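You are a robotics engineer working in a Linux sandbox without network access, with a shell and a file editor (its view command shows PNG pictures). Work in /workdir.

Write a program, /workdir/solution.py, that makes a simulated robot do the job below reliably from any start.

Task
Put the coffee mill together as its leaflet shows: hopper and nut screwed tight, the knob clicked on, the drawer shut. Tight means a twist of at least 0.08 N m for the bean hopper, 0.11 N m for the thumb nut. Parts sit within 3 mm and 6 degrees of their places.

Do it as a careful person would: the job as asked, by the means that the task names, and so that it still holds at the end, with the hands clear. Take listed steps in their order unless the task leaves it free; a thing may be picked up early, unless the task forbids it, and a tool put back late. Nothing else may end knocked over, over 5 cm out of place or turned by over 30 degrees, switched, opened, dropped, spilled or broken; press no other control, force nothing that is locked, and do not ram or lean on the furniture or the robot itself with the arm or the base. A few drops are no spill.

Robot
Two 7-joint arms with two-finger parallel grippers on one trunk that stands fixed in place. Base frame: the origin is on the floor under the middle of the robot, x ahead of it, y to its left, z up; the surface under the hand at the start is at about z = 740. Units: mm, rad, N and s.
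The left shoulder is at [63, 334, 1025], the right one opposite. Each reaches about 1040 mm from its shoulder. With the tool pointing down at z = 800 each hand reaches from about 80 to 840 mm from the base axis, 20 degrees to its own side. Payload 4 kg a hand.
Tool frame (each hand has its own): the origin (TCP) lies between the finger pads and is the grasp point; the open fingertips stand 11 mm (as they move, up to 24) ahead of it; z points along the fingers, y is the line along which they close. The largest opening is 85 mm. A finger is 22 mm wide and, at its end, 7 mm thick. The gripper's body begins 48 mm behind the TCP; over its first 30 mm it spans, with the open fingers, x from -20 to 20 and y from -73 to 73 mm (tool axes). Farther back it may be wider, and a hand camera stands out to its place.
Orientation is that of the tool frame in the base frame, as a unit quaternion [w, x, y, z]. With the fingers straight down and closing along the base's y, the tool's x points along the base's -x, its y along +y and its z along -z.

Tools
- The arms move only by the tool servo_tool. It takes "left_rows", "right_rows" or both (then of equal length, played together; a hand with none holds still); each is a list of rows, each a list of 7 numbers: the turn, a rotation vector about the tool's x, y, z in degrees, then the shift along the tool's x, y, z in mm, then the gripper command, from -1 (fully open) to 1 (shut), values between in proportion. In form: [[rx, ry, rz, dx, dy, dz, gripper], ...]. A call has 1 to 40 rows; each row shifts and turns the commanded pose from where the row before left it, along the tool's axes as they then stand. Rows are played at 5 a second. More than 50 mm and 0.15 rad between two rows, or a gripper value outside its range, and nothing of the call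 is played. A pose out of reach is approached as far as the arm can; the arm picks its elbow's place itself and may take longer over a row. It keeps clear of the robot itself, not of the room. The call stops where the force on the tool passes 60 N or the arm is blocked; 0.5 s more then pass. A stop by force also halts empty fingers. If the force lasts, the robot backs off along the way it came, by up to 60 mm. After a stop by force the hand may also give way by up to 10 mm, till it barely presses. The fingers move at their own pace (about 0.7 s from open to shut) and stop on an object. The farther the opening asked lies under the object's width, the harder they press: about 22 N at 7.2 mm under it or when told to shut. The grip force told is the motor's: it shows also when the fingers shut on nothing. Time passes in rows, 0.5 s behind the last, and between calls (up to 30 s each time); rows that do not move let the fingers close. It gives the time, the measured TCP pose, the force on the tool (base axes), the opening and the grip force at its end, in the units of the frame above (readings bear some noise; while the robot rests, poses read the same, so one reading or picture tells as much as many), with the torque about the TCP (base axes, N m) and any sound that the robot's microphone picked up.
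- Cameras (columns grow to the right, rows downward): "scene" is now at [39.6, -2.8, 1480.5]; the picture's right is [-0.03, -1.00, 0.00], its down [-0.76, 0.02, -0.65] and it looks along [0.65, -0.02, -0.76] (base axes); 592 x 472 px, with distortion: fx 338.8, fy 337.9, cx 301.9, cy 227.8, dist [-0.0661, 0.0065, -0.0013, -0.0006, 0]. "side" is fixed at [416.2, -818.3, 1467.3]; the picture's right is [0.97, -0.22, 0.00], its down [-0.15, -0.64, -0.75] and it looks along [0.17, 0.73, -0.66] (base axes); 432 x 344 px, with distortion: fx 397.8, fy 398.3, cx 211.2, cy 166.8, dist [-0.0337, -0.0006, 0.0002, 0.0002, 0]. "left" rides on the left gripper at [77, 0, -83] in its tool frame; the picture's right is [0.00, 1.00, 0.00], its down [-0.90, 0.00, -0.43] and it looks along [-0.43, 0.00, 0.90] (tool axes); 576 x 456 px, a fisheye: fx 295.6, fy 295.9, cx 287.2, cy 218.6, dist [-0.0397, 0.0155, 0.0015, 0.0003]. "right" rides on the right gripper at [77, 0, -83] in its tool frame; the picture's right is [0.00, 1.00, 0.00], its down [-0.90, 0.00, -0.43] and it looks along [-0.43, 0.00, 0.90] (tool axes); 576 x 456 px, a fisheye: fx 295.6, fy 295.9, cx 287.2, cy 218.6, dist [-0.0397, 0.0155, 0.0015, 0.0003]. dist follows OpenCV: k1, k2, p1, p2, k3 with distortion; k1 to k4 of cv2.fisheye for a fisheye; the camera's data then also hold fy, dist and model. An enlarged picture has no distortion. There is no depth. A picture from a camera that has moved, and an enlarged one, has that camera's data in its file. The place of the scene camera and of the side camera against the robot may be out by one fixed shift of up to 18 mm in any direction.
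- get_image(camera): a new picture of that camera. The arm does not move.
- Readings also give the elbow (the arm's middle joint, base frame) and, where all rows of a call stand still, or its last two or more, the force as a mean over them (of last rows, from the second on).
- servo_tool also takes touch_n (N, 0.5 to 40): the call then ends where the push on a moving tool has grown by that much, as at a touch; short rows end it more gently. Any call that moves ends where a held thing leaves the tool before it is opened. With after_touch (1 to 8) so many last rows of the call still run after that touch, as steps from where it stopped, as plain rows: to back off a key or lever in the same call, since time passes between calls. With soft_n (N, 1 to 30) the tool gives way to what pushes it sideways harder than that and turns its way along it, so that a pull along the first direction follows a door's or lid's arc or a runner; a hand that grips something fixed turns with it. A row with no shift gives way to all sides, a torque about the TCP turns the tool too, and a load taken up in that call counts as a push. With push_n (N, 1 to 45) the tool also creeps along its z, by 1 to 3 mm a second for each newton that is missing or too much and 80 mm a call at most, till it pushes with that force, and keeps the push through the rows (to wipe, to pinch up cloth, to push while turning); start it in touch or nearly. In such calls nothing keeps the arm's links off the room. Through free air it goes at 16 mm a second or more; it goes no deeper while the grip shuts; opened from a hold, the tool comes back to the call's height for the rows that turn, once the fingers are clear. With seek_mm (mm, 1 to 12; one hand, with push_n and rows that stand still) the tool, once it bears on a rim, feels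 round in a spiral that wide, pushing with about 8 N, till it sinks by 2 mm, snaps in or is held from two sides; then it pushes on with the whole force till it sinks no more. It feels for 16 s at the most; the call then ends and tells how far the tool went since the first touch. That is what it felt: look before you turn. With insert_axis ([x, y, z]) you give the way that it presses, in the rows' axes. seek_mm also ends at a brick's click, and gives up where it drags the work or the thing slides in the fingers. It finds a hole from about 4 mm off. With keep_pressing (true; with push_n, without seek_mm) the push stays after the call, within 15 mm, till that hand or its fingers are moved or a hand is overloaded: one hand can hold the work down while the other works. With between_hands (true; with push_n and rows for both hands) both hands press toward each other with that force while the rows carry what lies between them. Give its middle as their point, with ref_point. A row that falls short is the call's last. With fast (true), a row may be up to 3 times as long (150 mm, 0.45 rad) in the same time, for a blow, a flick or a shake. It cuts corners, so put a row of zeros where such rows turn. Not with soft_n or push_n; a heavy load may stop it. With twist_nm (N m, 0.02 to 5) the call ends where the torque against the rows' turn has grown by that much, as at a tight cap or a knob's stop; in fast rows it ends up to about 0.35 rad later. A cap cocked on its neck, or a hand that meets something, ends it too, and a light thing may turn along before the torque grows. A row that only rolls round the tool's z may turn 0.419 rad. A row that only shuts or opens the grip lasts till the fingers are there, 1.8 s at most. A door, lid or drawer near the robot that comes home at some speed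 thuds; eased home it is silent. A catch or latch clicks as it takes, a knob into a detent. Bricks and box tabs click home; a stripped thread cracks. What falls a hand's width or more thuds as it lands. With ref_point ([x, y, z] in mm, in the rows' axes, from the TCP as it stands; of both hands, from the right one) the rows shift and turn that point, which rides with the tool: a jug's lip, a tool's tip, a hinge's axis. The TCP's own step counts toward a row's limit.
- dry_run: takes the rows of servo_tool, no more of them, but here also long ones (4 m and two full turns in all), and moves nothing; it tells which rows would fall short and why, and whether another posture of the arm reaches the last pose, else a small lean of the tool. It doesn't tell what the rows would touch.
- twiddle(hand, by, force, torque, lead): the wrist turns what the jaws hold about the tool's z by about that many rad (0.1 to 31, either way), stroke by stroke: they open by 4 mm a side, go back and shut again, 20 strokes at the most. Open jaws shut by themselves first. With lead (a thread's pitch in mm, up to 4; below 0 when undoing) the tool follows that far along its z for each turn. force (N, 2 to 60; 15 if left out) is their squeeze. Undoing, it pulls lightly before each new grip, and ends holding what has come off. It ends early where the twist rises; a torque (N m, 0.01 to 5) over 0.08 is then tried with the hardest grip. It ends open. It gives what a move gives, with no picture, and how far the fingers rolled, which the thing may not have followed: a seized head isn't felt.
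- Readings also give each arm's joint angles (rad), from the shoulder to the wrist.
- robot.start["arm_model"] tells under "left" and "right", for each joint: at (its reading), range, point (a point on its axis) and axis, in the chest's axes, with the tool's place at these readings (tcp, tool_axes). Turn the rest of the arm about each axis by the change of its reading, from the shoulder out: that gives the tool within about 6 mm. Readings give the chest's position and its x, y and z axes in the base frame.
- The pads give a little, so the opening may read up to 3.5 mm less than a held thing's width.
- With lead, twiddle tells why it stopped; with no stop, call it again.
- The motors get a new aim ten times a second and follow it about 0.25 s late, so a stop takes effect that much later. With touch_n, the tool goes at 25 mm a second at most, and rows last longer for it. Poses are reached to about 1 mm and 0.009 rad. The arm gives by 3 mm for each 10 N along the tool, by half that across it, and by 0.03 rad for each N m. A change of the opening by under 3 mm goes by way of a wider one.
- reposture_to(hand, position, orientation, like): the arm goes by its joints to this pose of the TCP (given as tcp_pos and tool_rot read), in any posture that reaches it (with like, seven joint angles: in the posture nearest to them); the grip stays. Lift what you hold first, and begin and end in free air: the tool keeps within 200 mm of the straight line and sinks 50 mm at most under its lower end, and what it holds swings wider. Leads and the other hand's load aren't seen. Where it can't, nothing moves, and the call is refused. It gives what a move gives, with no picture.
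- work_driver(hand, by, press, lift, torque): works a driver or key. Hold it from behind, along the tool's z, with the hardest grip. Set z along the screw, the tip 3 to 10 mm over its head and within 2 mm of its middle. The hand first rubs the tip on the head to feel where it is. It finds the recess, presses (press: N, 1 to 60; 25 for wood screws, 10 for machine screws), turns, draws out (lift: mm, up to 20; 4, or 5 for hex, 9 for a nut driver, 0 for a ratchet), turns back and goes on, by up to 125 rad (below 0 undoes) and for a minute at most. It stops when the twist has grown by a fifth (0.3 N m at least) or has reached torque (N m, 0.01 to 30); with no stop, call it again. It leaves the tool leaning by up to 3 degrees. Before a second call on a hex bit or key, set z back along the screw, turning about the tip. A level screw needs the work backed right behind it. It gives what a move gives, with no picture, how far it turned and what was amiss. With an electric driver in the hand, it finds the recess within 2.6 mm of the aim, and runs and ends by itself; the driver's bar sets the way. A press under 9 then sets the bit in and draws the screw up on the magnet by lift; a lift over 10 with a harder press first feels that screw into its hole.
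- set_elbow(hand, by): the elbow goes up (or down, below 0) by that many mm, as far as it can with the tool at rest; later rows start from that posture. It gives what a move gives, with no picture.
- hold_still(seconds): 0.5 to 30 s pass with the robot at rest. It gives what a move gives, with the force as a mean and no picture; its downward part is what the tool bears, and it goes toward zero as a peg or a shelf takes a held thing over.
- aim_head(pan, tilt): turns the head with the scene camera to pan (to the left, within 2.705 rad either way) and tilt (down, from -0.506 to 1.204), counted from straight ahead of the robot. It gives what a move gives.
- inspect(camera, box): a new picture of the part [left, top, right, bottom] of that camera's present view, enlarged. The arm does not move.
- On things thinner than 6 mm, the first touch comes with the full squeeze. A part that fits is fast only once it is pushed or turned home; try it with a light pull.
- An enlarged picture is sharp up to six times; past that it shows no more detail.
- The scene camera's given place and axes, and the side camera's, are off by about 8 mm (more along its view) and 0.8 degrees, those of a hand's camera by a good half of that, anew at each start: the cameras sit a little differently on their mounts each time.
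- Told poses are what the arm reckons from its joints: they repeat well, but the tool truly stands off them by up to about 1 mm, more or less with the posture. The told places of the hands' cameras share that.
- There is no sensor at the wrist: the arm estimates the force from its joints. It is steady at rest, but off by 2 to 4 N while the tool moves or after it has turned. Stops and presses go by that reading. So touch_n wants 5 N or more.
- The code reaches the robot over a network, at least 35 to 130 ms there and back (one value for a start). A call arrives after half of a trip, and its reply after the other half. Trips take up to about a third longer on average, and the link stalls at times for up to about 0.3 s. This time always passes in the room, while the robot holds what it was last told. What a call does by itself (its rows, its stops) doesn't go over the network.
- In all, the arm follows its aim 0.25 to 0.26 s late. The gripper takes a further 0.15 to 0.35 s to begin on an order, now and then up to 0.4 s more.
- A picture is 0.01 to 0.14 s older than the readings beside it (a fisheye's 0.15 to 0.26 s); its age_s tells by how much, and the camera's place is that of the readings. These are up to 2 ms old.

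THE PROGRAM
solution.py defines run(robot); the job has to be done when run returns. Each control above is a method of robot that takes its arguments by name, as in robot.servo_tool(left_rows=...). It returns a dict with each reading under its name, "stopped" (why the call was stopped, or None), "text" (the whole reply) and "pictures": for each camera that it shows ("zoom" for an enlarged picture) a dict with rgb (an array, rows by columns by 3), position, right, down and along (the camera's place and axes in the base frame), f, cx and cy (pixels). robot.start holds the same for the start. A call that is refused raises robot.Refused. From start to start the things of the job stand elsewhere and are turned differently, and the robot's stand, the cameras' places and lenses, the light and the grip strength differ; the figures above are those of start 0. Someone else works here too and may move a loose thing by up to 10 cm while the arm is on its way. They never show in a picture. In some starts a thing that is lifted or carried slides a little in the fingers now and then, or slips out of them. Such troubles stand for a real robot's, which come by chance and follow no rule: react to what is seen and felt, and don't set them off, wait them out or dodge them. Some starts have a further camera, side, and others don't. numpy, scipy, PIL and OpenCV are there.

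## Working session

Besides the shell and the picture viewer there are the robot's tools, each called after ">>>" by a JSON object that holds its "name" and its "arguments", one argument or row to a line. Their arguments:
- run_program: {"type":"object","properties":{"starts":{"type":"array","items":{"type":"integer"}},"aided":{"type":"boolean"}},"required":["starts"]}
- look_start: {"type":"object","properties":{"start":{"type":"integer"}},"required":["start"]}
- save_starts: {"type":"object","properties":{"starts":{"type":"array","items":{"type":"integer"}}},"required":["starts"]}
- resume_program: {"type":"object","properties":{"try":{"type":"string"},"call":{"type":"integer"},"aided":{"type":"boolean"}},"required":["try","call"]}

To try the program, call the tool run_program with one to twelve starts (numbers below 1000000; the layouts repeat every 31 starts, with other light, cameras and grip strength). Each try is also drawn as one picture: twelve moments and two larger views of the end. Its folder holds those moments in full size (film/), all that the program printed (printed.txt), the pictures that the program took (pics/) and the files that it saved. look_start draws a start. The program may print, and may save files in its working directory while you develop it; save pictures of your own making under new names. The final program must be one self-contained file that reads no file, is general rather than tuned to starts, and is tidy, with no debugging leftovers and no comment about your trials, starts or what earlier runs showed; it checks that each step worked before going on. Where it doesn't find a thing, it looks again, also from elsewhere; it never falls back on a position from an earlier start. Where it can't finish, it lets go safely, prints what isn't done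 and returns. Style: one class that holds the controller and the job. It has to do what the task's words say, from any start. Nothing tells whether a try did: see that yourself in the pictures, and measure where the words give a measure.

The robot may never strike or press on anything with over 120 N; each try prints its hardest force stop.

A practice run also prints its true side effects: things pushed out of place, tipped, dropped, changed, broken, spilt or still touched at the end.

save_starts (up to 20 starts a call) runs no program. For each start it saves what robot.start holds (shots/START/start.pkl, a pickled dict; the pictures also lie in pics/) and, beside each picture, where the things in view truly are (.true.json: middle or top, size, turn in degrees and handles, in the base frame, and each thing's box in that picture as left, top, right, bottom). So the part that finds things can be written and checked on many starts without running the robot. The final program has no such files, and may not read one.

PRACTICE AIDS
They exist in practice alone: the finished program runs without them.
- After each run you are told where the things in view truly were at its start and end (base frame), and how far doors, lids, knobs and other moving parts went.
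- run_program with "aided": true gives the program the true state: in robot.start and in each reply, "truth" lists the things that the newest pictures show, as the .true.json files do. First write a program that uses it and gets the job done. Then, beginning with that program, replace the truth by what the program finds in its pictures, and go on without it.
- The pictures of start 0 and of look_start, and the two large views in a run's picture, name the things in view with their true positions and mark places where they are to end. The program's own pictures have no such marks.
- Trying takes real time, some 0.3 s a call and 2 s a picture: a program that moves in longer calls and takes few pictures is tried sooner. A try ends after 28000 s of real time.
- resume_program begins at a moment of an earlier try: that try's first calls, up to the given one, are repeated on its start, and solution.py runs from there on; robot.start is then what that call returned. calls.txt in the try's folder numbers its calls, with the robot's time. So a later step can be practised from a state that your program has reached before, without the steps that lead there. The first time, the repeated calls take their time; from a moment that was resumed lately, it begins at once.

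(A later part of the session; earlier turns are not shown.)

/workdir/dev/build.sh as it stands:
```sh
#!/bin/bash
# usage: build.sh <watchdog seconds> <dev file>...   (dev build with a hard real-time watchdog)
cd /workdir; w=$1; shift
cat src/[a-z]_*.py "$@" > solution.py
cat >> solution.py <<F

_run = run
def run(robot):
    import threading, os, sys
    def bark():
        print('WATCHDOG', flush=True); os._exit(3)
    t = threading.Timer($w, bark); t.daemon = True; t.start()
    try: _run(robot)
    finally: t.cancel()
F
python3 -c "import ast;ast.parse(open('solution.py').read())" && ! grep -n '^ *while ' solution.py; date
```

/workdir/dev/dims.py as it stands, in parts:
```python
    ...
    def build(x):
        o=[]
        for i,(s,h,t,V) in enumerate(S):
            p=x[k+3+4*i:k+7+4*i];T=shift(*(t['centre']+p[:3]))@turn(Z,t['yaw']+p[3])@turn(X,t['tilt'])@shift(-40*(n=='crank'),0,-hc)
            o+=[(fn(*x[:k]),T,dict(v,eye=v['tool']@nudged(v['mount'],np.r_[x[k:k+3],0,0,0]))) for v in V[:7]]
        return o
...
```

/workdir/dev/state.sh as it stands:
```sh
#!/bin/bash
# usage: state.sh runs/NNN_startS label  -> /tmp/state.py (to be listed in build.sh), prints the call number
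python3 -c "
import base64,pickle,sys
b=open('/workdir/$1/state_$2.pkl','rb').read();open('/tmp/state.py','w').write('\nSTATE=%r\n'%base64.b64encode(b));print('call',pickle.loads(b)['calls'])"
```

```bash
            options += [(*recognise(other, views, spot, self.screens(name), fallen), other) for other in names]
            if max(sureness for _, sureness, _ in options) > 1.25:
                break
        return max(options, key=lambda option: option[1])

    # ------------------------------------------------------------ measuring parts

    def screens(self, name):
        """The models and poses of the other parts that stand near enough to hide some of this one."""
        return [(MODEL[other], T) for other, T in self.places.items() if other != name
                and np.linalg.norm(self.middle(other) - self.middle(name)) < RADIUS[other] + RADIUS[name] + 40]

    def refine(self, name, views, reach=(6, 6, 3), slack=(3, 3, 3, 4, 4, 8)):
        """The pose of a part that fits these pictures best, near its noted place, and the share of its edges seen."""
        T, screens = self.places[name], self.screens(name)
        shifts = grid(1.5, *reach)
        T = pose(shifts[edge_merits(MODEL[name], T, views, shifts, 1.2, np.clip(RADIUS[name] / 10, 2, 6), screens).argmax()]) @ T
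        return settle(name, T, views, screens, (2, 1.3, 0.8, 0.5, 0.35), slack)

    def move_mill(self, T):
        change = T @ inv(self.places['case'])
        self.places.update({name: change @ self.places[name] for name in self.joined})

    def measure_mill(self, hand):
        """Measures the case anew with this hand's camera; the parts on it go along."""
        for wide in (False, True):
            if wide:
                self.find_mill(hand)
            views = self.watch(hand, apply(self.places['case'], 70 * Z), 85, 2, skip=self.joined)
            options, before = [], self.places['case']
            for angle in (0, -9, 9, -18, 18, -30):
                self.move_mill(before @ turn(Z, angle))
                options.append(self.refine('case', views, (9, 9, 0), (4, 4, 0.6, 0.1, 0.1, 4)))
                if options[-1][1] > 1.3 * SURE['case']:
                    break
            T, share = max(options, key=lambda option: option[1])
            say('mill', hand, round(share, 2), T[:3, 3], round(heading(T[:3, 0]), 1), self.true('case'))
            self.move_mill(levelled(T) if share > LEAST_SURENESS * SURE['case'] else before)
            if share > LEAST_SURENESS * SURE['case']:
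                return
        raise RuntimeError('the mill was not found')

    def find_mill(self, hand):
        """Looks for the mill round where it was, as after someone has shifted it."""
        before = self.places['case']
        views = self.overview(hand, before[:2, 3] + np.array([(0, -90), (70, 0), (0, 90)]))
        for _, T in scan('case', views, before[:2, 3], (130, 130), False)[:1]:
            self.move_mill(levelled(min((T @ turn(Z, a) for a in SQUARE_ON), key=lambda P: angle_between(P[:3, 0], before[:3, 0]))))

    def measure(self, hand, name, above=0):
        """Measures a part on the mill, which may stand this far above its noted place; false if it is not there."""
        focus, radius = (100 * Z, 30) if name == 'spindle' else (MIDDLE[name], RADIUS[name] + 8)
        elevations = (50, 65) if name in ('ring', 'crank') else (25, 35, 50)
        views = self.watch(hand, apply(self.places[name], focus + above / 4 * Z), radius + above / 3, 2, skip=self.joined + [name],
                           nearest=150, elevations=elevations)
        before, options = self.places[name], []
        for height in {0, above / 2}:
            self.places[name] = shift(z=height) @ before
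            if name in SPINS:
                self.places[name] = self.refine(name, views, (3, 3, height + 3), (2, 2, 2, 0.7, 0.7, 0.1))[0]
                self.places[name] = spun(name, self.places[name], views, self.screens(name))
            options.append(self.refine(name, views, (3, 3, 0 if name in SPINS else height + 3), (2, 2, 2, 1, 1, 6)))
        self.places[name] = before
        T, share = max(options, key=lambda option: option[1])
        say('  measure', name, hand, round(share, 2), (inv(self.places['case']) @ T)[:3, 3], round(heading(T[:3, 0]), 1), round(tilt(T), 1), self.true(name))
        if share > LEAST_SURENESS * SURE[name]:
            self.places[name] = T
        return share > LEAST_SURENESS * SURE[name]
E
cat > src/g_hold.py <<'E'

    # ------------------------------------------------------------ choosing grips and places

    def grasp_cost(self, hand, name, T, width):
        """How poor the room is for the arm and the hand at this grasp; infinite where they cannot be."""
        room = self.room(hand, T) if T[2, 2] < 0.5 else -1
        room = min(room, self.room(hand, T @ shift(z=-45))) if room > 0 else room
        if room < 0:
            return np.inf
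        opened = min(width + 12, WIDEST)
        points = np.vstack([hand_points(opened), pad_points(opened)[::5], pad_points(width)[::5]])
        gap = self.clearance(hand, [T, T @ shift(z=-20), T @ shift(z=-45)], points, skip=[name])
        return np.inf if gap < 0.3 else max(0, 40 - room) / 8 + 3 * max(0, 2 - gap) + max(0, 8 - gap) / 4

    def best_goal(self, hand, name, grip, width, goals, limit=np.inf):
        """Of these poses of a part, each with a penalty, the best for a hand that holds it so, and its cost."""
        best = None
        for goal, penalty in goals:
            if penalty < limit and (goal @ grip)[2, 2] < 0.5:
                cost = penalty + abs(posture(hand, goal @ grip)[1]) / 100
                cost += self.grasp_cost(hand, name, goal @ grip, width) if cost < limit else 0
                best, limit = (goal, cost) if cost < limit else (best, limit)
        return best, limit

    def choose_grip(self, hands, name, goals, handy):
        """The best hand, grip and width for taking a part to one of these goals, or None."""
        best, lowest = None, np.inf
        for (grip, width, poorness), hand in itertools.product(grips(name, handy), hands):
            start = self.places[name] @ grip
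            cost = poorness + 4 * hands.index(hand) + angle_between(start[:3, 2], -Z) / 15
            if cost < lowest and abs(start[2, 1]) < 0.6:
                cost += self.grasp_cost(hand, name, start, width) + abs(posture(hand, start)[1]) / 100
                goal, more = self.best_goal(hand, name, grip, width, goals, lowest - cost) if cost < lowest else (None, 0)
                if goal is not None:
                    best, lowest = (hand, grip, width), cost + more
        return best

    def gaps(self, points, skip):
        """The least distances of these points from the loose things and from the fixtures."""
        loose = [(T, HULL[name]) for name, T in self.places.items() if name not in skip]
        return [min([hull_distance(points, *thing) for thing in things], default=np.inf) for things in (loose, self.fixtures)]

    def mill_places(self):
        """Poses of the case near the robot with room all round it and for the drawer before it, with penalties."""
        foot = np.vstack([grid(11, 66, 66, 0) + z * Z for z in (5, 45)])
        way = grid(12, 48, 60, 0) + [0, -125, 20]
        options = []
        for (x, y), swivel in itertools.product(grid(20, 60, 180), (0, -25, 25, -50, 50)):
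            T = shift(420 + x, y, TABLE) @ turn(Z, swivel - 90)
            loose, fixed = self.gaps(apply(T, foot), ['case'])
            if min(loose, fixed) > 10:
                ahead = min(self.gaps(apply(T, way), ['case', 'drawer']))
                options.append((T, abs(x) / 12 + abs(y) / 25 + abs(swivel) / 8 + max(0, 60 - loose) / 3 + max(0, 25 - ahead)))
        return sorted(options, key=lambda option: option[1])[:12]

    def free_spots(self, name):
        """Clear, level spots within easy reach, some way apart, each with a penalty."""
        options = []
        for x, y in grid(30, 150, 420) + (510, 0):
            offsets = [np.abs(apply(inv(T), (x, y, TABLE)))[:2] - BOARD[1][:2] for T, _ in self.fixtures[:2]]
            beyond = min(offset.max() for offset in offsets)
            point = np.array([x, y, TABLE + BOARD[1][2] * (beyond < 0)])
            gap = min(self.gaps(point + np.outer((20, 50), Z), [name])[0],
                      *(hull_distance(point[None] + 5 * Z, T, hull[1:] or hull) for T, hull in self.fixtures)) - RADIUS[name]
            if abs(beyond) > RADIUS[name] + 6 and gap > 15 and -400 < y < self.side_room['left']:
                options.append((point, max(0, 70 - gap) / 5 + np.hypot(x - 450, abs(y) - 200) / 80))
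        chosen = []
        for point, penalty in sorted(options, key=lambda option: option[1]):
            if len(chosen) < 10 and all(np.linalg.norm(point - other) > 100 for other, _ in chosen):
                chosen.append((point, penalty))
        return chosen

    def rests(self, name, now, leaning):
        """Poses in which to lay a part down for a new grip: upright, or leaning less than it does now."""
        leans = [turn(axis, a) for axis in (X, Y) for a in (-90, -60, 60, 90) if abs(a) < tilt(now) - 30] if leaning else [np.eye(4)]
        wanted = heading(self.places['case'][:3, 0]) if name == 'drawer' else None
        goals = []
        for (spot, penalty), yaw, lean in itertools.product(self.free_spots(name), range(0, 360, 30), leans):
            T = shift(z=spot[2] - TABLE) @ resting(name, turn(Z, heading(now[:3, 0]) + yaw) @ lean, spot)
            askew = 0 if wanted is None else abs(wrap(heading(T[:3, 0]) - wanted)) / 10
            goals.append((T, penalty + askew + abs(tilt(T) - 90) / 10 * leaning + np.linalg.norm((T - now)[:2, 3]) / 150))
        return sorted(goals, key=lambda goal: goal[1])

    # ------------------------------------------------------------ picking up and putting down

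    def held_pose(self, hand):
        return self.tcp(hand) @ self.held[hand][1]

    def check_grip(self, hand):
        """Measures how the held part sits in the fingers, where it may have slid or swung."""
        name, grip = self.held[hand]
        self.play(hand, [], rest=2)
        view = self.look(hand, apply(self.tcp(hand) @ grip, SKIN[name]), 1.4)
        view = dict(view, eye=self.mount[hand], screens=[(fingers(self.opening(hand)), np.eye(4))])
        pinch = shift(z=fingertip(self.opening(hand)) - 6)
        model, spacing = placed(MODEL[name], inv(pinch) @ grip), np.clip(RADIUS[name] / 20, 1.0, 3)
        reaches, shifts = (1.5, 1, 0.7, 0.5, 0.35, 0.25), grid(1, 12, 0, 12)
        T, share = fit([(model, view)], pinch, (1.0, 0.5, 1.0, 1.5, 3, 2), reaches, spacing)
        slides = []
        for angle in range(-48, 49, 6):
            merits = edge_merits(model, pinch @ turn(Y, angle), [view], shifts, 0.7, 2 * spacing)
            slides.append((merits.max(), pose(shifts[merits.argmax()]) @ pinch @ turn(Y, angle)))
        for _, start in sorted(slides, key=lambda option: -option[0])[:3]:
            slid, its_share = fit([(model, view)], start, (3, 0.5, 3, 1.5, 5, 2), reaches, spacing)
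            T, share = (slid, its_share) if its_share > 1.12 * share else (T, share)
        say('  grip', name, round(share, 2), (T - pinch)[:3, 3], rotvec(T), 'opening', self.opening(hand))
        if share < LEAST_GRIP_SHARE:
            raise RuntimeError(f'the {name} does not sit in the fingers as it should')
        self.held[hand] = name, T @ inv(pinch) @ grip

    def pick(self, hand, name, grip, width, views):
        """Takes hold of a part and lifts it, after a last look from just above it."""
        self.asked[hand] = min(width + 24, WIDEST)
        self.reach(hand, self.places[name] @ grip @ shift(z=-45), rest=2)
        view = self.look_at(hand, self.middle(name), RADIUS[name] + 6)
        share = self.refine(name, [view], (0, 0, 0), (0.7,) * 6)[1]
        say('  last look', round(share, 2), 'tool', round(angle_between((self.places[name] @ grip)[:3, 2], -Z)), 'lean', round(angle_between(grip[:3, 2], -Z)), width)
        if share < 0.6 * SURE[name]:
            self.forget(name)
            raise RuntimeError(f'the {name} is no longer where it was')
        self.places[name] = T = self.refine(name, views + [view] * 2, (0, 0, 0), (1, 1, 1, 1, 1, 2))[0]
        goal = T @ grip
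        self.asked[hand] = min(width + 12, WIDEST)
        self.move(hand, goal @ shift(z=-30), rest=2)
        for _ in range(2):
            if not self.is_at(hand, goal, 2.0):
                self.move(hand, goal, step=6, rest=1, touch_n=7)
        if not self.is_at(hand, goal, 3.0):
            raise RuntimeError(f'the fingers met something beside the {name}')
        self.set_opening(hand, 0)
        self.play(hand, [], rest=2)
        say('  shut', self.opening(hand), width, self.now[hand + '_gripper_force'], (inv(goal) @ self.tcp(hand))[:3, 3], self.force(hand))
        if abs(self.opening(hand) - width) > 3.6:
            raise RuntimeError(f'the fingers missed the {name}')
        off_centre = apply(inv(self.tcp(hand)) @ goal, fingertip(width) * Z)[1]
        self.held[hand], self.pinched[hand] = (name, shift(y=-off_centre) @ inv(self.tcp(hand)) @ T), self.opening(hand)
        del self.places[name]
        self.lift_clear(hand)
        self.check_grip(hand)

    def lift_clear(self, hand):
        """Raises the held part straight up till it is free of what it stood in."""
        name, grip = self.held[hand]
        near = self.obstacles([other for other in self.places if other not in self.joined])
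        rises = [rise for rise in range(30, 140, 10)
                 if all(hull_distance(apply(shift(z=rise) @ self.held_pose(hand), SKIN[name]), *thing) > 5 for thing in near)]
        self.move(hand, shift(z=min(rises, default=30)) @ self.tcp(hand), step=10)

    def carry_to(self, hand, T, **options):
        """Moves the held part straight to a pose."""
        return self.move(hand, T @ inv(self.held[hand][1]), **options)

    def bring_over(self, hand, goals, height):
        """Carries the held part to a height over the best of these poses, and gives that pose."""
        for _ in range(3):
            name, grip = self.held[hand]
            goal = self.best_goal(hand, name, grip, self.pinched[hand], goals)[0]
            if goal is None:
                raise RuntimeError(f'the {name} cannot be put in place as it is held')
            self.reach(hand, shift(z=height) @ goal @ inv(grip))
            self.check_grip(hand)
            change = inv(grip) @ self.held[hand][1]
            if np.linalg.norm(change[:3, 3]) < 3 and np.linalg.norm(rotvec(change)) < 4:
                break
        return goal

    def lower(self, hand, goal, beyond):
        """Lowers the held part onto a pose till it touches; gives how far above that it stops."""
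        for _ in range(2):
            self.carry_to(hand, shift(z=-beyond) @ goal, step=2.5, rest=1, touch_n=6)
            left = (self.held_pose(hand) - goal)[2, 3]
            say('  lowered', (self.held_pose(hand) - goal)[:3, 3], self.force(hand))
            if left < 2.5:
                break
        return left

    def release(self, hand):
        name = self.held[hand][0]
        self.places[name], self.held[hand] = self.held_pose(hand), None
        self.draw_back(hand)

    def draw_back(self, hand):
        self.set_opening(hand, self.opening(hand) + 12)
        self.move(hand, self.tcp(hand) @ shift(z=-45), step=15)

    def set_down(self, hand, goals):
        goal = self.bring_over(hand, goals, 25)
        self.carry_to(hand, shift(z=5) @ goal, step=10, rest=1)
        self.lower(hand, goal, 2)
        self.release(hand)

    def fetch(self, name, goals):
        """Takes up a part so that it can go to one of the goals, laying it down for a new grip where it must."""
        for _ in range(5):
            hand, views = self.locate(name)
            plan, rests = self.choose_grip([hand, OTHER[hand]], name, goals(), True), None
            for leaning in (False, True):
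                if not plan:
                    rests = self.rests(name, self.places[name], leaning)
                    plan = self.choose_grip([hand, OTHER[hand]], name, rests, False)
            if not plan:
                raise RuntimeError(f'no grip was found for the {name}')
            say('plan', name, plan[0], 'staged' if rests else 'direct', round(self.now['clock']))
            if plan[0] != hand:
                hand, views = plan[0], self.watch(plan[0], self.middle(name), RADIUS[name] + 14, 2, skip=[name])
                self.places[name] = self.refine(name, views)[0]
            self.pick(hand, name, *plan[1:], views)
            if not rests:
                return hand
            self.set_down(hand, rests)
        raise RuntimeError(f'the {name} could not be taken up the right way')

    def free_hands(self):
        """Lays down whatever a hand still holds and takes both hands out of the way."""
        self.steadying = None
        for hand in sorted(HANDS, key=lambda hand: -self.tcp(hand)[2, 3]):
            if self.held[hand]:
                with contextlib.suppress(RuntimeError):
                    self.lift_clear(hand)
                    self.lay_aside(hand)
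            elif not self.is_at(hand, self.home(hand), 30, 20) and self.clearance(hand, [self.tcp(hand)], self.body(hand)) < 15:
                self.draw_back(hand)
            self.asked[hand] = self.opening(hand) if self.held[hand] is None else 0.0
            self.travel(hand, self.home(hand))
            if not self.held[hand]:
                self.set_opening(hand, WIDEST)

    def lay_aside(self, hand):
        """Puts the held part on a free spot, upright if it can, else as it hangs."""
        name, now = self.held[hand][0], self.held_pose(hand)
        as_it_hangs = [(shift(z=spot[2] - TABLE) @ resting(name, turn(Z, yaw) @ pose(rotation=now[:3, :3]), spot), 20 + penalty)
                       for spot, penalty in self.free_spots(name) for yaw in range(0, 360, 45)]
        goal = self.best_goal(hand, *self.held[hand], self.pinched[hand], self.rests(name, now, False) + as_it_hangs)[0]
        goal = as_it_hangs[0][0] if goal is None else goal
        self.travel(hand, shift(z=25) @ goal @ inv(self.held[hand][1]))
        self.lower(hand, goal, 2)
        self.release(hand)
E
cat > src/h_job.py <<'E'

    # ------------------------------------------------------------ the steps of the leaflet

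    def place_case(self):
        hand = self.fetch('case', self.mill_places)
        self.set_down(hand, self.mill_places())
        self.locate('case')
        if tilt(self.places['case']) > 3:
            raise RuntimeError('the case does not stand level')
        self.places['case'] = levelled(self.places['case'])
        self.joined.append('case')

    def drawer_out(self, distance):
        return self.places['case'] @ SEAT['drawer'] @ shift(0, -distance, 2.5)

    def insert_drawer(self):
        hand = self.fetch('drawer', lambda: [(self.drawer_out(38), 0)])
        self.measure_mill(hand)
        self.bring_over(hand, [(self.drawer_out(112), 0)], 4)
        self.carry_to(hand, self.drawer_out(102), rest=2)
        for _ in range(2):
            self.carry_to(hand, self.drawer_out(30), step=4, rest=1, touch_n=6)
            short = np.linalg.norm((self.held_pose(hand) - self.drawer_out(30))[:3, 3])
            say('  drawer in', short, self.force(hand))
            if short < 5:
                self.carry_to(hand, shift(z=-2.2) @ self.drawer_out(30), step=1, rest=1)
                self.release(hand)
                return self.joined.append('drawer')
        self.carry_to(hand, self.drawer_out(112), step=8)
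        raise RuntimeError('the drawer did not go into the case')

    def shut_drawer(self):
        """Pushes the drawer by its knob until the pictures show it shut."""
        hand = self.nearer_hand(self.middle('drawer'))
        for _ in range(4):
            self.measure_mill(hand)
            case = self.places['case']
            views = self.watch(hand, apply(case, (0, -75, 40)), 70, 2, skip=self.joined, elevations=(35, 50))
            ways = np.outer(np.arange(-3, 60, 1.5), -case[:3, 1])
            merits = edge_merits(MODEL['drawer'], case @ SEAT['drawer'], views, ways, 1.2, 4, self.screens('drawer'))
            self.places['drawer'] = pose(ways[merits.argmax()]) @ case @ SEAT['drawer']
            self.places['drawer'], share = self.refine('drawer', views, (0, 0, 0), (1.5, 1.5, 1, 1, 1, 2))
            out = (SEAT['drawer'] - inv(case) @ self.places['drawer'])[1, 3]
            say('  drawer out', round(out, 1), round(share, 2), self.true('drawer'))
            if share < LEAST_SURENESS * SURE['drawer']:
                self.drop_from_mill('drawer')
            if out < 1.5:
                return
            pushes = [case @ shift(0, -89.5, 34.3) @ turn(Z, yaw) @ DOWN @ shift(z=-fingertip(0)) for yaw in (-90, 90)]
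            push = max(pushes, key=lambda T: self.room(hand, T))
            self.asked[hand] = 0.0
            self.reach(hand, pose(-(out + 14) * case[:3, 1]) @ push, rest=2)
            for _ in range(2):
                self.move(hand, push, step=3, rest=1, touch_n=9)
            self.move(hand, pose(-15 * case[:3, 1]) @ self.tcp(hand))
            self.places['drawer'] = case @ SEAT['drawer']
            self.asked[hand] = 0.0
            self.move(hand, shift(z=70) @ self.tcp(hand))
            self.asked[hand] = WIDEST
        raise RuntimeError('the drawer does not shut')

    def drop_from_mill(self, name):
        self.joined.remove(name)
        self.forget(name)
        raise RuntimeError(f'the {name} is not on the mill')

    def seats(self, name):
        """The poses in which a part can go onto its mate. The spindle's square goes in on the case's diagonals."""
        mate, point = MATE[name]
        x, y, _ = apply(self.places[mate], point)
        height = self.places['case'][2, 3] + SEAT[name][2, 3] + PROUD.get(name, 0)
        square = name in ('setter', 'crank', 'spindle')
        yaw = heading(self.places['case'][:3, 0]) + 45 if name == 'spindle' else heading(self.places[mate][:3, 0])
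        return [(shift(x, y, height) @ turn(Z, yaw + angle), 0) for angle in (SQUARE_ON if square else ANY_WAY)]

    def measure_mate(self, hand, name):
        self.measure_mill(hand)
        mate = MATE[name][0]
        if mate != 'case' and not self.measure(hand, mate):
            raise RuntimeError(f'the {mate} was not seen on the mill')

    def put_on(self, name):
        """Lowers a part onto its mate from above and checks that it lies there."""
        if name == 'knob':
            self.turn_crank(45, 90, 15)
        hand = self.fetch(name, lambda: self.seats(name))
        for _ in range(3):
            self.measure_mate(hand, name)
            top = max(apply(self.places[other], SKIN[other])[:, 2].max() for other in self.joined)
            seats = self.seats(name)
            clear = top + 5 - seats[0][0][2, 3]
            seat = self.bring_over(hand, seats, clear + 12)
            self.carry_to(hand, shift(z=clear) @ seat, step=10, rest=2)
            if self.lower(hand, seat, 3) < 3.5:
                break
            self.carry_to(hand, shift(z=clear + 12) @ seat, step=8)
        else:
            raise RuntimeError(f'the {name} does not go on')
        self.release(hand)
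        self.places[name] = seat
        self.asked[hand] = WIDEST
        if not self.measure(hand, name, 40):
            self.forget(name)
            raise RuntimeError(f'the {name} did not stay on the mill')
        if np.linalg.norm(self.middle(name) - apply(seat, MIDDLE[name])) > 4.5 or tilt(self.places[name]) > 6:
            raise RuntimeError(f'the {name} does not lie in its place')
        self.joined.append(name)

    def height_over_seat(self, hand, name):
        self.asked[hand] = WIDEST
        self.measure_mill(hand)
        if not self.measure(hand, name, 8):
            self.drop_from_mill(name)
        return (inv(self.places['case']) @ self.places[name] - SEAT[name])[2, 3]

    def screw(self, name):
        """Turns the hopper or the nut down till the twist shows it tight, and checks that it is fully home."""
        pitch, grip_height, twist = THREAD[name]
        width = HOLDS[name][0][1]
        hand = self.hold_crank() if name == 'nut' else self.nearer_hand(self.middle(name))
        self.measure_mill(hand)
        if not self.measure(hand, name, 8):
            self.drop_from_mill(name)
        axis = apply(self.places[name], grip_height * Z) + fingertip(width) * Z
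        over = min((tool_pose(axis, yaw) for yaw in ANY_WAY), key=lambda T: abs(posture(hand, T)[1]))
        if name == 'nut':
            self.steady_crank(OTHER[hand])
        self.asked[hand] = width + 12
        self.reach(hand, shift(z=55) @ over, rest=1)
        self.move(hand, over, step=6, rest=1, touch_n=8)
        tight, turned = 0, 0.0
        for _ in range(6):
            reply = self.call('twiddle', hand=hand, by=min(26.0, 50 / pitch) if not tight else 1.0, force=15, torque=twist, lead=pitch)
            turned += reply['fingers rolled']
            say('  twiddle', name, reply['fingers rolled'], reply['stopped'], self.tcp(hand)[:3, 3] - axis, self.true(name), self.true('case'))
            tight = tight + 1 if 'torque asked' in (reply['stopped'] or '') else 0
            self.asked[hand] = self.opening(hand)
            if tight > 1 or turned > 2 * np.pi * (PROUD[name] / pitch + 3):
                break
            self.move(hand, pose([*axis[:2], self.tcp(hand)[2, 3]], over[:3, :3]), rest=1)
        self.draw_back(hand)
        self.places[name] = shift(z=-min(PROUD[name], turned * pitch / 2 / np.pi)) @ self.places[name]
        if self.steadying:
            self.move(hand, shift(z=40) @ self.tcp(hand))
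            self.travel(hand, self.home(hand))
            self.draw_back(self.steadying)
            self.steadying = None
        if self.height_over_seat(hand, name) > 2.5 or tight < 2:
            raise RuntimeError(f'the {name} is not screwed home')

    def forks(self):
        """Tool poses from the side whose fingers stand on both sides of the crank's pin."""
        pin = pose(apply(self.places['crank'], PIN), levelled(self.places['crank'])[:3, :3])
        return [(pin @ turn(Z, aside) @ turn(Y, lean) @ DOWN @ turn(Z, 180) @ shift(z=8 - fingertip(14)), abs(aside) / 5)
                for aside in range(-45, 46, 15) for lean in (60, 70, 80)]

    def best_fork(self, hand):
        swept = [post(30, 185, 235), post(75, 235, 275), post(110, 275, 500)]

        def merit(T, penalty):
            gap = hull_distance(apply(T, hand_points(14)), self.places['case'], swept)
            return min(self.room(hand, T), self.room(hand, T @ shift(z=-45)), 2 * gap - 20, 30) - penalty

        return max(((merit(*option), option[0]) for option in self.forks()), key=lambda option: option[0])

    def hold_crank(self):
        """Sees to it that one hand can steady the crank; gives the other, which is to turn the nut."""
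        if max(self.best_fork(hand)[0] for hand in HANDS) < 8:
            self.turn_crank(0, 180, 10)
        helper = max(HANDS, key=lambda hand: self.best_fork(hand)[0])
        self.asked[helper] = WIDEST
        self.measure_mill(helper)
        self.measure(helper, 'crank')
        self.fork = self.best_fork(helper)[1]
        say('  fork', helper, self.best_fork(helper)[0])
        return OTHER[helper]

    def steady_crank(self, hand):
        """Sets the fingers loosely round the crank's pin, so that the spindle cannot turn with the nut."""
        self.asked[hand] = 16.0
        self.reach(hand, self.fork @ shift(z=-40), rest=1)
        self.steadying = hand
        self.move(hand, self.fork, step=8, rest=1, touch_n=8)
        if not self.is_at(hand, self.fork, 4):
            raise RuntimeError('the fingers did not get round the crank pin')

    def turn_crank(self, angle, period, tolerance):
        """Leads the crank round by its pin or knob till it stands at this angle to the case, or one a period on."""
        width, height = (32.0, 32.0) if 'knob' in self.joined else (8.2, 13.0)
        hand = self.nearer_hand(apply(self.places['crank'], PIN))
        for _ in range(5):
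            self.asked[hand] = WIDEST
            self.measure_mill(hand)
            self.find_crank(hand)
            crank = levelled(self.places['crank'])
            rest = wrap(heading(self.places['case'][:3, 0]) + angle - heading(crank[:3, 0]), period)
            say('  crank off by', round(rest, 1), self.true('crank'))
            if abs(rest) < tolerance:
                return
            sweep = np.clip(rest + 1.2 * np.sign(rest), -140, 140)
            arcs = [[crank @ turn(Z, a) @ shift(PIN[0], 0, height + fingertip(width)) @ turn(Z, flip) @ DOWN
                     for a in np.linspace(0, sweep, int(abs(sweep) / 5) + 2)] for flip in ACROSS]
            arc = max(arcs, key=lambda poses: min(self.room(hand, T) for T in poses))
            self.asked[hand] = width + 10
            self.reach(hand, shift(z=35) @ arc[0], rest=1)
            self.move(hand, arc[0], step=6, rest=1, touch_n=8)
            self.set_opening(hand, width + 3)
            self.play(hand, arc[1:], rest=2)
            self.swing_crank(sweep)
            self.draw_back(hand)
        raise RuntimeError('the crank does not turn to its place')

    def swing_crank(self, angle):
        about = pose(self.places['crank'][:3, 3])
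        change = about @ turn(Z, angle) @ inv(about)
        self.places.update({name: change @ self.places[name] for name in ('crank', 'knob') if name in self.joined})

    def find_crank(self, hand):
        """Measures which way the crank points."""
        views = self.watch(hand, self.places['crank'][:3, 3], 100, 2, skip=self.joined, elevations=(65, 80))
        screens = [(MODEL[name], self.places[name]) for name in ('nut',) if name in self.joined]
        whole = MODEL['crank'] + (placed(MODEL['knob'], inv(SEAT['crank']) @ SEAT['knob']) if 'knob' in self.joined else [])
        angles = np.arange(-180, 180, 2.0)
        merits = [edge_merits(whole, self.places['crank'] @ turn(Z, a), views, np.zeros((1, 3)), 1.5, 4, screens)[0] for a in angles]
        self.swing_crank(angles[np.argmax(merits)])
        T, _ = self.refine('crank', views, (0, 0, 0), (1, 1, 1, 1, 1, 3))
        self.swing_crank(wrap(heading(T[:3, 0]) - heading(self.places['crank'][:3, 0])))

    def click_knob(self):
        """Presses the knob down with shut fingers till it clicks and stands at its height."""
        hand = self.nearer_hand(self.middle('knob'))
        for push in (12, 18, 25):
            self.measure_mill(hand)
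            if not self.measure(hand, 'knob', 8):
                self.drop_from_mill('knob')
            top = apply(self.places['knob'], 40 * Z) + fingertip(0) * Z
            over = min((tool_pose(top, yaw) for yaw in ANY_WAY), key=lambda T: abs(posture(hand, T)[1]))
            self.asked[hand] = 0.0
            self.reach(hand, shift(z=15) @ over, rest=2)
            self.move(hand, shift(z=3) @ over, step=5, rest=1)
            reply = self.move(hand, shift(z=-18) @ over, step=1, rest=1, touch_n=push)
            say('  press', push, (self.tcp(hand) - over)[:3, 3], self.force(hand), [k for k in reply if 'left' not in k and 'right' not in k], self.true('knob'))
            self.move(hand, shift(z=25) @ over, step=10)
            if self.height_over_seat(hand, 'knob') < 1.5 and 'click' in reply['text']:
                return
        raise RuntimeError('the knob does not click on')

    # ------------------------------------------------------------ the whole job

    def get_ready(self):
        for hand in HANDS:
            self.unwind(hand)
        for hand in HANDS:
            self.calibrate(hand)
        views = self.survey()
        self.find_boards(views)
        self.find_parts(views)

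    def add(self, name):
        """One step of the leaflet, from wherever an earlier attempt at it has left off."""
        if name not in self.joined:
            dict(case=self.place_case, drawer=self.insert_drawer).get(name, lambda: self.put_on(name))()
        if name in THREAD:
            self.screw(name)
        dict(drawer=self.shut_drawer, knob=self.click_knob).get(name, lambda: None)()

    def steps(self):
        return [('find the parts', self.get_ready),
                *((f'fit the {name}', functools.partial(self.add, name)) for name in SEAT),
                ('set the crank as the leaflet shows it', functools.partial(self.turn_crank, 0, 360, 3.5)),
                ('check that the drawer is shut', self.shut_drawer)]

    def persist(self, label, step):
        """Runs a step till it works, a few times at the most."""
        for _ in range(ATTEMPTS):
            try:
                step()
                return True
            except (RuntimeError, self.robot.Refused) as trouble:
                print(f'{label}: {trouble}')
                say('!!', label, trouble, round(self.now['clock']))
                self.free_hands()
        return False

    def run(self):
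        steps = self.steps()
        with contextlib.suppress(TimeoutError):
            for label, step in list(steps):
                if not self.persist(label, step):
                    break
                steps.pop(0)
                self.snap(label)
        self.calls = 0
        self.free_hands()
        print('Not done: ' + '; '.join(label for label, _ in steps) if steps else 'The coffee mill is put together.')


def run(robot):
    CoffeeMillJob(robot).run()
E
python3 - <<'E'
p='/workdir/src/a_geom.py';s=open(p).read()
s=s.replace("import functools\n","import contextlib\nimport functools\n");open(p,'w').write(s)
p='/workdir/src/b_models.py';s=open(p).read()
s=s.replace("LEAST_MERIT = 0.1\n","LEAST_MERIT, LEAST_SURENESS, LEAST_GRIP_SHARE = 0.15, 0.75, 0.22\n")
s=s.replace("SEARCH_ORDER = ('drawer', 'hopper', 'case', 'spindle', 'setter', 'ring', 'crank', 'knob', 'bush', 'nut')","SEARCH_ORDER = [['drawer'], ['hopper'], ['case'], ['spindle'], ['setter'], ['ring'], ['crank'], ALIKE]")
open(p,'w').write(s)
p='/workdir/src/c_arm.py';s=open(p).read()
s=s.replace("MOST_CALLS = 2500\n","MOST_CALLS, ATTEMPTS = 2500, 5\n");open(p,'w').write(s)
p='/workdir/src/e_ctl.py';s=open(p).read()
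s=s.replace("        self.steadying = None\n","        self.steadying = self.fork = None\n");open(p,'w').write(s)
E
cat > dev/main.py <<'E'


import pickle, time, traceback
np.set_printoptions(precision=1, suppress=True, linewidth=250)
LONG = {'mill case': 'case', 'grounds drawer': 'drawer', 'burr ring': 'ring', 'burr spindle': 'spindle', 'bean hopper': 'hopper',
        'bearing bush': 'bush', 'grind setter': 'setter', 'crank': 'crank', 'thumb nut': 'nut', 'crank knob': 'knob'}
OUT = open('out.txt', 'w', buffering=1)
def say(*a): print(*a, file=OUT)
class Dev(CoffeeMillJob):
    truth = {}
    done = 0
    def true(self, n):
        t = self.truth.get(n)
        return f"<{' '.join('%d' % v for v in t['centre'])} y{t['yaw']:.0f} t{t['tilt']}>" if t else ''
    def call(self, tool, **a):
        robot = self.robot
        class R:
            def __getattr__(_, k):
                def f(**a):
                    r = getattr(robot, k)(**a)
                    for t in r.get('truth', []) or []:
                        if t['name'] in LONG: self.truth[LONG[t['name']]] = t
                    if r.get('stopped') and 'as was asked' not in r['stopped'] and 'asked for' not in r['stopped']: say('    STOP', self.calls, tool, r['stopped'][:150])
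                    if k not in ('inspect', 'set_elbow', 'get_image'):
                        for l in r['text'].split('\n'):
                            if any(w in l.lower() for w in ('sound', 'click', 'thud', 'crack', 'reach', 'slid', 'slip', 'short')): say('    TEXT', self.calls, l[:170])
                    return r
                return f
        self.robot = R()
        try: return super().call(tool, **a)
        finally: self.robot = robot
    def look(self, *a, **k):
        v = super().look(*a, **k)
        pickle.dump(dict({k: x for k, x in v.items() if k not in ('rgb', 'cache', 'screens')}, png=cv2.imencode('.png', v['rgb'])[1], call=self.calls, hand=a[0], mount=self.mount[a[0]],
                         held=self.held[a[0]], opening=self.opening(a[0]), places=dict(self.places), joined=list(self.joined)), self.film); self.film.flush()
        return v
    def snap(self, label):
        self.done += 1
        self.play('left', [], rest=1)
        S = {k: v for k, v in self.__dict__.items() if k not in ('robot', 'now', 'lens', 'film')}
        S['lens'] = {h: dict(self.lens[h], rgb=self.lens[h]['rgb'].shape) for h in HANDS}
        pickle.dump(S, open(f'state_{self.done}.pkl', 'wb'))
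        say('== DONE', self.done, label, 'call', self.calls, 'clock', self.now['clock'], 'real', round(time.time() - T0))
        if self.done == globals().get('UNTIL'): raise SystemExit
    def steps(self): return super().steps()[self.done:]
    def persist(self, label, step):
        try: return super().persist(label, step)
        except TimeoutError: say('TIMEOUT'); raise
        except Exception: say(traceback.format_exc()); raise
def run(robot):
    global T0
    T0 = time.time()
    robot.start.setdefault('pictures', {})
    j = Dev(robot)
    if 'STATE' in globals():
        import base64
        S = pickle.loads(base64.b64decode(STATE))
        S['lens'] = {h: dict(l, rgb=np.zeros(l['rgb'], np.uint8)) for h, l in S['lens'].items()}
        j.__dict__.update(S)
    j.film = open('views.pkl', 'wb')
    try: j.run()
    except SystemExit: pass
E
cat /tmp/sur.txt | cut -c1-230; dev/build.sh 1500 dev/main.py; python3 -m pyflakes solution.py 2>&1 | head
```

```text
0 5+47s 2/-0 1/-0 dra 0.59 hop 0.29 cas 0.36 spi 0.47 set 0.44 rin 0.40 cra 0.45 kno 0.67 nut 0.51 bus 0.48 
1 5+49s 1/0 1/-0 dra 0.51 hop 0.34 cas 0.39 spi 0.49 set 0.45 rin 0.38 cra 0.40/0.32@[531. -62.] kno 0.59 bus 0.59 nut 0.52 
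2 4+45s 1/0 3/-0 dra 0.53 hop 0.38 cas 0.36 spi 0.43 set 0.44 rin 0.30/0.28@[633. 247.] cra 0.47 kno 0.65 bus 0.48 nut 0.43 
3 4+53s 1/-0 1/0 dra 0.51 hop 0.34 cas 0.35 spi 0.48 set 0.38 rin 0.43 cra 0.43 kno 0.58 bus 0.43 nut 0.32/0.25@[ 684. -197.] 
4 6+52s 2/0 3/-0 dra 0.57 hop 0.38 cas 0.30 spi 0.52 set 0.41 rin 0.48 cra 0.42 kno 0.66 nut 0.48 bus 0.38 
5 5+55s 4/-0 4/0 dra 0.50 hop 0.39 cas 0.32 spi 0.42 set 0.44 rin 0.41 cra 0.44 kno 0.58 bus 0.49 nut 0.27/0.34@[ 762. -227.] 
6 6+76s 1/-0 2/-0 dra 0.61 hop 0.25 cas 0.39 spi 0.47 set 0.41 rin 0.42 cra 0.32/0.26@[ 674. -165.] kno 0.64 nut 0.51 bus 0.44/0.34@[ 679. -391.] 
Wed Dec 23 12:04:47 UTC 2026
python3.13: No module named pyflakes
```

```bash
cd /workdir
dev/build.sh 2400 dev/main.py
```

```text
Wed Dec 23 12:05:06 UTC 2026
```

>>> {"name": "run_program", "arguments": {
  "starts": [3,0,1,7,5,9],
  "aided": true
}}

```text
start 3: the program did not end by itself; ended at 1633 s after 742 calls; force stops 0; side effects: none; picture: runs/019_start3/film.png
truly, at the start (base frame, mm): mill case middle [704.0, -5.0, 789.0], turned -88.0 degrees; grounds drawer middle [764.0, 183.0, 774.0], turned -85.0 degrees; burr ring middle [577.0, 223.0, 760.0], turned 63.0 degrees; burr spindle middle [641.0, 163.0, 808.0], turned -85.0 degrees; bearing bush middle [684.0, -200.0, 760.0], turned 149.0 degrees; grind setter middle [679.0, -265.0, 761.0], turned -90.0 degrees; crank middle [586.0, 93.0, 753.0], turned -179.0 degrees; bean hopper middle [667.0, 349.0, 781.0], turned -158.0 degrees; thumb nut middle [511.0, -79.0, 749.0], turned -94.0 degrees; crank knob middle [659.0, -146.0, 768.0], turned 74.0 degrees; parts board middle [715.0, 240.0, 751.0], turned -85.0 degrees
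truly, at the end (base frame, mm): mill case middle [404.0, 61.0, 789.0], turned -93.0 degrees; grounds drawer middle [384.0, 62.0, 780.0], turned -93.0 degrees; burr ring middle [404.0, 62.0, 837.0], turned 45.0 degrees; burr spindle middle [404.0, 62.0, 879.0], turned -139.0 degrees; bearing bush middle [404.0, 62.0, 891.0], turned -177.0 degrees; grind setter middle [404.0, 62.0, 907.0], turned -49.0 degrees; crank middle [451.0, 210.0, 753.0], turned 168.0 degrees; bean hopper middle [404.0, 61.0, 859.0], turned -17.0 degrees; thumb nut middle [511.0, -79.0, 749.0], turned -94.0 degrees; crank knob middle [659.0, -146.0, 768.0], turned 74.0 degrees; parts board middle [715.0, 239.0, 751.0], turned -85.0 degrees
fit the bush: the bush is no longer where it was
  sqnorm = x.dot(x)
solution.py:1086: RuntimeWarning: overflow encountered in matmul
  self.places.update({name: change @ self.places[name] for name in self.joined})
solution.py:38: RuntimeWarning: invalid value encountered in matmul
  return np.asarray(points, float) @ T[:3, :3].T + T[:3, 3]
solution.py:1081: RuntimeWarning: invalid value encountered in matmul
  T = pose(shifts[edge_merits(MODEL[name], T, views, shifts, 1.2, np.clip(RADIUS[name] / 10, 2, 6), screens).argmax()]) @ T
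solution.py:34: RuntimeWarning: invalid value encountered in matmul
  return pose(-T[:3, :3].T @ T[:3, 3], T[:3, :3].T)
solution.py:1085: RuntimeWarning: invalid value encountered in matmul
  change = T @ inv(self.places['case'])
fit the crank: the mill was not found
fit the crank: the crank could not be taken up the right way
fit the crank: the crank could not be taken up the right way
WATCHDOG

start 0: the program crashed; ended at 1247 s after 563 calls; force stops 0; side effects: mill nut is still touched; picture: runs/019_start0/film.png
truly, at the start (base frame, mm): mill case middle [672.0, -70.0, 789.0], turned 176.0 degrees; grounds drawer middle [491.0, 247.0, 772.0], turned -37.0 degrees; burr ring middle [818.0, -31.0, 752.0], turned 158.0 degrees; burr spindle middle [557.0, 119.0, 808.0], turned -100.0 degrees; bearing bush middle [469.0, -69.0, 752.0], turned -161.0 degrees; grind setter middle [634.0, -326.0, 761.0], turned -90.0 degrees; crank middle [698.0, -371.0, 766.0], turned -116.0 degrees; bean hopper middle [796.0, 290.0, 778.0], turned 60.0 degrees; thumb nut middle [368.0, -304.0, 749.0], turned -176.0 degrees; crank knob middle [654.0, -268.0, 768.0], turned 8.0 degrees; parts board middle [644.0, -306.0, 751.0], turned -90.0 degrees; parts board middle [648.0, 174.0, 751.0], turned -100.0 degrees
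truly, at the end (base frame, mm): mill case middle [400.0, 61.0, 789.0], turned -91.0 degrees; grounds drawer middle [380.0, 61.0, 780.0], turned -91.0 degrees; burr ring middle [400.0, 60.0, 837.0], turned -138.0 degrees; burr spindle middle [400.0, 60.0, 879.0], turned -137.0 degrees; bearing bush middle [400.0, 60.0, 891.0], turned -152.0 degrees; grind setter middle [400.0, 60.0, 907.0], turned -137.0 degrees; crank middle [430.0, 87.0, 924.0], turned 43.0 degrees; bean hopper middle [400.0, 61.0, 859.0], turned -166.0 degrees; thumb nut middle [318.0, 59.0, 956.0], turned -176.0 degrees; crank knob middle [654.0, -268.0, 768.0], turned 8.0 degrees; parts board middle [648.0, 174.0, 751.0], turned -100.0 degrees
fit the ring: the ring slipped out of the fingers
fit the ring: the ring cannot be put in place as it is held
fit the spindle: the spindle slipped out of the fingers
fit the hopper: the hopper cannot be put in place as it is held
fit the nut: the spindle was not seen on the mill
Traceback (most recent call last):
  File "solution.py", line 1646, in persist
    step()
    ~~~~^^
  File "solution.py", line 1631, in add
    dict(case=self.place_case, drawer=self.insert_drawer).get(name, lambda: self.put_on(name))()
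    ~~~~~~~~~~~~~~~~~~~~~~~~~~~~~~~~~~~~~~~~~~~~~~~~~~~~~~~~~~~~~~~~~~~~~~~~~~~~~~~~~~~~~~~~~~^^
  File "solution.py", line 1631, in <lambda>
    dict(case=self.place_case, drawer=self.insert_drawer).get(name, lambda: self.put_on(name))()
                                                                            ~~~~~~~~~~~^^^^^^
  File "solution.py", line 1457, in put_on
    self.measure_mate(hand, name)
    ~~~~~~~~~~~~~~~~~^^^^^^^^^^^^
  File "solution.py", line 1449, in measure_mate
    raise RuntimeError(f'the {mate} was not seen on the mill')
RuntimeError: the spindle was not seen on the mill

During handling of the above exception, another exception occurred:

Traceback (most recent call last):
  File "solution.py", line 1738, in run
    try: _run(robot)
         ~~~~^^^^^^^
  File "solution.py", line 1729, in run
    try: j.run()
         ~~~~~^^
  File "solution.py", line 1658, in run
    if not self.persist(label, step):
           ~~~~~~~~~~~~^^^^^^^^^^^^^
  File "solution.py", line 1715, in persist
    try: return super().persist(label, step)
                ~~~~~~~~~~~~~~~^^^^^^^^^^^^^
  File "solution.py", line 1651, in persist
    self.free_hands()
    ~~~~~~~~~~~~~~~^^
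  File "solution.py", line 1352, in free_hands
    self.lay_aside(hand)
    ~~~~~~~~~~~~~~^^^^^^
  File "solution.py", line 1366, in lay_aside
    goal = as_it_hangs[0][0] if goal is None else goal
           ~~~~~~~~~~~^^^
IndexError: list index out of range

start 1: the simulator could not run this start; take another

start 7: the program crashed; ended at 950 s after 393 calls; force stops 0; side effects: mill crank is still touched; picture: runs/019_start7/film.png
truly, at the start (base frame, mm): mill case middle [703.0, 44.0, 789.0], turned -92.0 degrees; grounds drawer middle [682.0, 292.0, 774.0], turned 13.0 degrees; burr ring middle [437.0, 277.0, 752.0], turned 52.0 degrees; burr spindle middle [609.0, 185.0, 808.0], turned -90.0 degrees; bearing bush middle [473.0, -184.0, 752.0], turned 128.0 degrees; grind setter middle [684.0, -221.0, 761.0], turned -89.0 degrees; crank middle [743.0, -162.0, 768.0], turned 108.0 degrees; bean hopper middle [831.0, 374.0, 778.0], turned 108.0 degrees; thumb nut middle [577.0, -180.0, 757.0], turned -54.0 degrees; crank knob middle [655.0, -383.0, 761.0], turned 160.0 degrees; parts board middle [693.0, -201.0, 751.0], turned -89.0 degrees; parts board middle [689.0, 255.0, 751.0], turned -90.0 degrees
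truly, at the end (base frame, mm): mill case middle [422.0, 1.0, 789.0], turned -94.0 degrees; grounds drawer middle [401.0, 2.0, 780.0], turned -94.0 degrees; burr ring middle [421.0, 2.0, 837.0], turned 18.0 degrees; burr spindle middle [422.0, 2.0, 879.0], turned -140.0 degrees; bearing bush middle [422.0, 1.0, 891.0], turned 156.0 degrees; grind setter middle [423.0, 2.0, 907.0], turned -50.0 degrees; crank middle [409.0, -85.0, 943.0], turned 108.0 degrees; bean hopper middle [422.0, 1.0, 859.0], turned 41.0 degrees; thumb nut middle [577.0, -180.0, 757.0], turned -54.0 degrees; crank knob middle [655.0, -383.0, 761.0], turned 160.0 degrees; parts board middle [693.0, -201.0, 751.0], turned -89.0 degrees
fit the crank: the spindle was not seen on the mill
Traceback (most recent call last):
  File "solution.py", line 1646, in persist
    step()
    ~~~~^^
  File "solution.py", line 1631, in add
    dict(case=self.place_case, drawer=self.insert_drawer).get(name, lambda: self.put_on(name))()
    ~~~~~~~~~~~~~~~~~~~~~~~~~~~~~~~~~~~~~~~~~~~~~~~~~~~~~~~~~~~~~~~~~~~~~~~~~~~~~~~~~~~~~~~~~~^^
  File "solution.py", line 1631, in <lambda>
    dict(case=self.place_case, drawer=self.insert_drawer).get(name, lambda: self.put_on(name))()
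                                                                            ~~~~~~~~~~~^^^^^^
  File "solution.py", line 1457, in put_on
    self.measure_mate(hand, name)
    ~~~~~~~~~~~~~~~~~^^^^^^^^^^^^
  File "solution.py", line 1449, in measure_mate
    raise RuntimeError(f'the {mate} was not seen on the mill')
RuntimeError: the spindle was not seen on the mill

During handling of the above exception, another exception occurred:

Traceback (most recent call last):
  File "solution.py", line 1738, in run
    try: _run(robot)
         ~~~~^^^^^^^
  File "solution.py", line 1729, in run
    try: j.run()
         ~~~~~^^
  File "solution.py", line 1658, in run
    if not self.persist(label, step):
           ~~~~~~~~~~~~^^^^^^^^^^^^^
  File "solution.py", line 1715, in persist
    try: return super().persist(label, step)
                ~~~~~~~~~~~~~~~^^^^^^^^^^^^^
  File "solution.py", line 1651, in persist
    self.free_hands()
    ~~~~~~~~~~~~~~~^^
  File "solution.py", line 1352, in free_hands
    self.lay_aside(hand)
    ~~~~~~~~~~~~~~^^^^^^
  File "solution.py", line 1366, in lay_aside
    goal = as_it_hangs[0][0] if goal is None else goal
           ~~~~~~~~~~~^^^
IndexError: list index out of range

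start 5: the program ran to its end; ended at 565 s after 272 calls; force stops 0; side effects: none; picture: runs/019_start5/film.png
truly, at the start (base frame, mm): mill case middle [675.0, -121.0, 789.0], turned -97.0 degrees; grounds drawer middle [720.0, 59.0, 774.0], turned 57.0 degrees; burr ring middle [544.0, 8.0, 760.0], turned 100.0 degrees; burr spindle middle [595.0, 31.0, 808.0], turned -84.0 degrees; bearing bush middle [764.0, -227.0, 760.0], turned 13.0 degrees; grind setter middle [683.0, -364.0, 761.0], turned -89.0 degrees; crank middle [660.0, -427.0, 761.0], turned 4.0 degrees; bean hopper middle [658.0, 201.0, 781.0], turned 22.0 degrees; thumb nut middle [515.0, -148.0, 749.0], turned -161.0 degrees; crank knob middle [498.0, -219.0, 760.0], turned -17.0 degrees; parts board middle [667.0, 109.0, 751.0], turned -84.0 degrees; parts board middle [692.0, -344.0, 751.0], turned -89.0 degrees
truly, at the end (base frame, mm): mill case middle [400.0, 0.0, 789.0], turned -85.0 degrees; grounds drawer middle [424.0, 241.0, 766.0], turned 95.0 degrees; burr ring middle [544.0, 7.0, 760.0], turned 100.0 degrees; burr spindle middle [595.0, 31.0, 808.0], turned -84.0 degrees; bearing bush middle [764.0, -227.0, 760.0], turned 13.0 degrees; grind setter middle [683.0, -364.0, 761.0], turned -89.0 degrees; crank middle [660.0, -427.0, 761.0], turned 4.0 degrees; bean hopper middle [658.0, 201.0, 781.0], turned 22.0 degrees; thumb nut middle [515.0, -148.0, 749.0], turned -161.0 degrees; crank knob middle [498.0, -219.0, 760.0], turned -17.0 degrees
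fit the case: the case is no longer where it was
fit the drawer: the fingers met something beside the drawer
fit the drawer: the fingers met something beside the drawer
fit the drawer: the fingers met something beside the drawer
fit the drawer: the left hand did not get where it was sent
fit the drawer: the left hand did not get where it was sent
Not done: fit the drawer; fit the ring; fit the spindle; fit the hopper; fit the bush; fit the setter; fit the crank; fit the nut; fit the knob; set the crank as the leaflet shows it; check that the drawer is shut

start 9: the simulator could not run this start; take another
```

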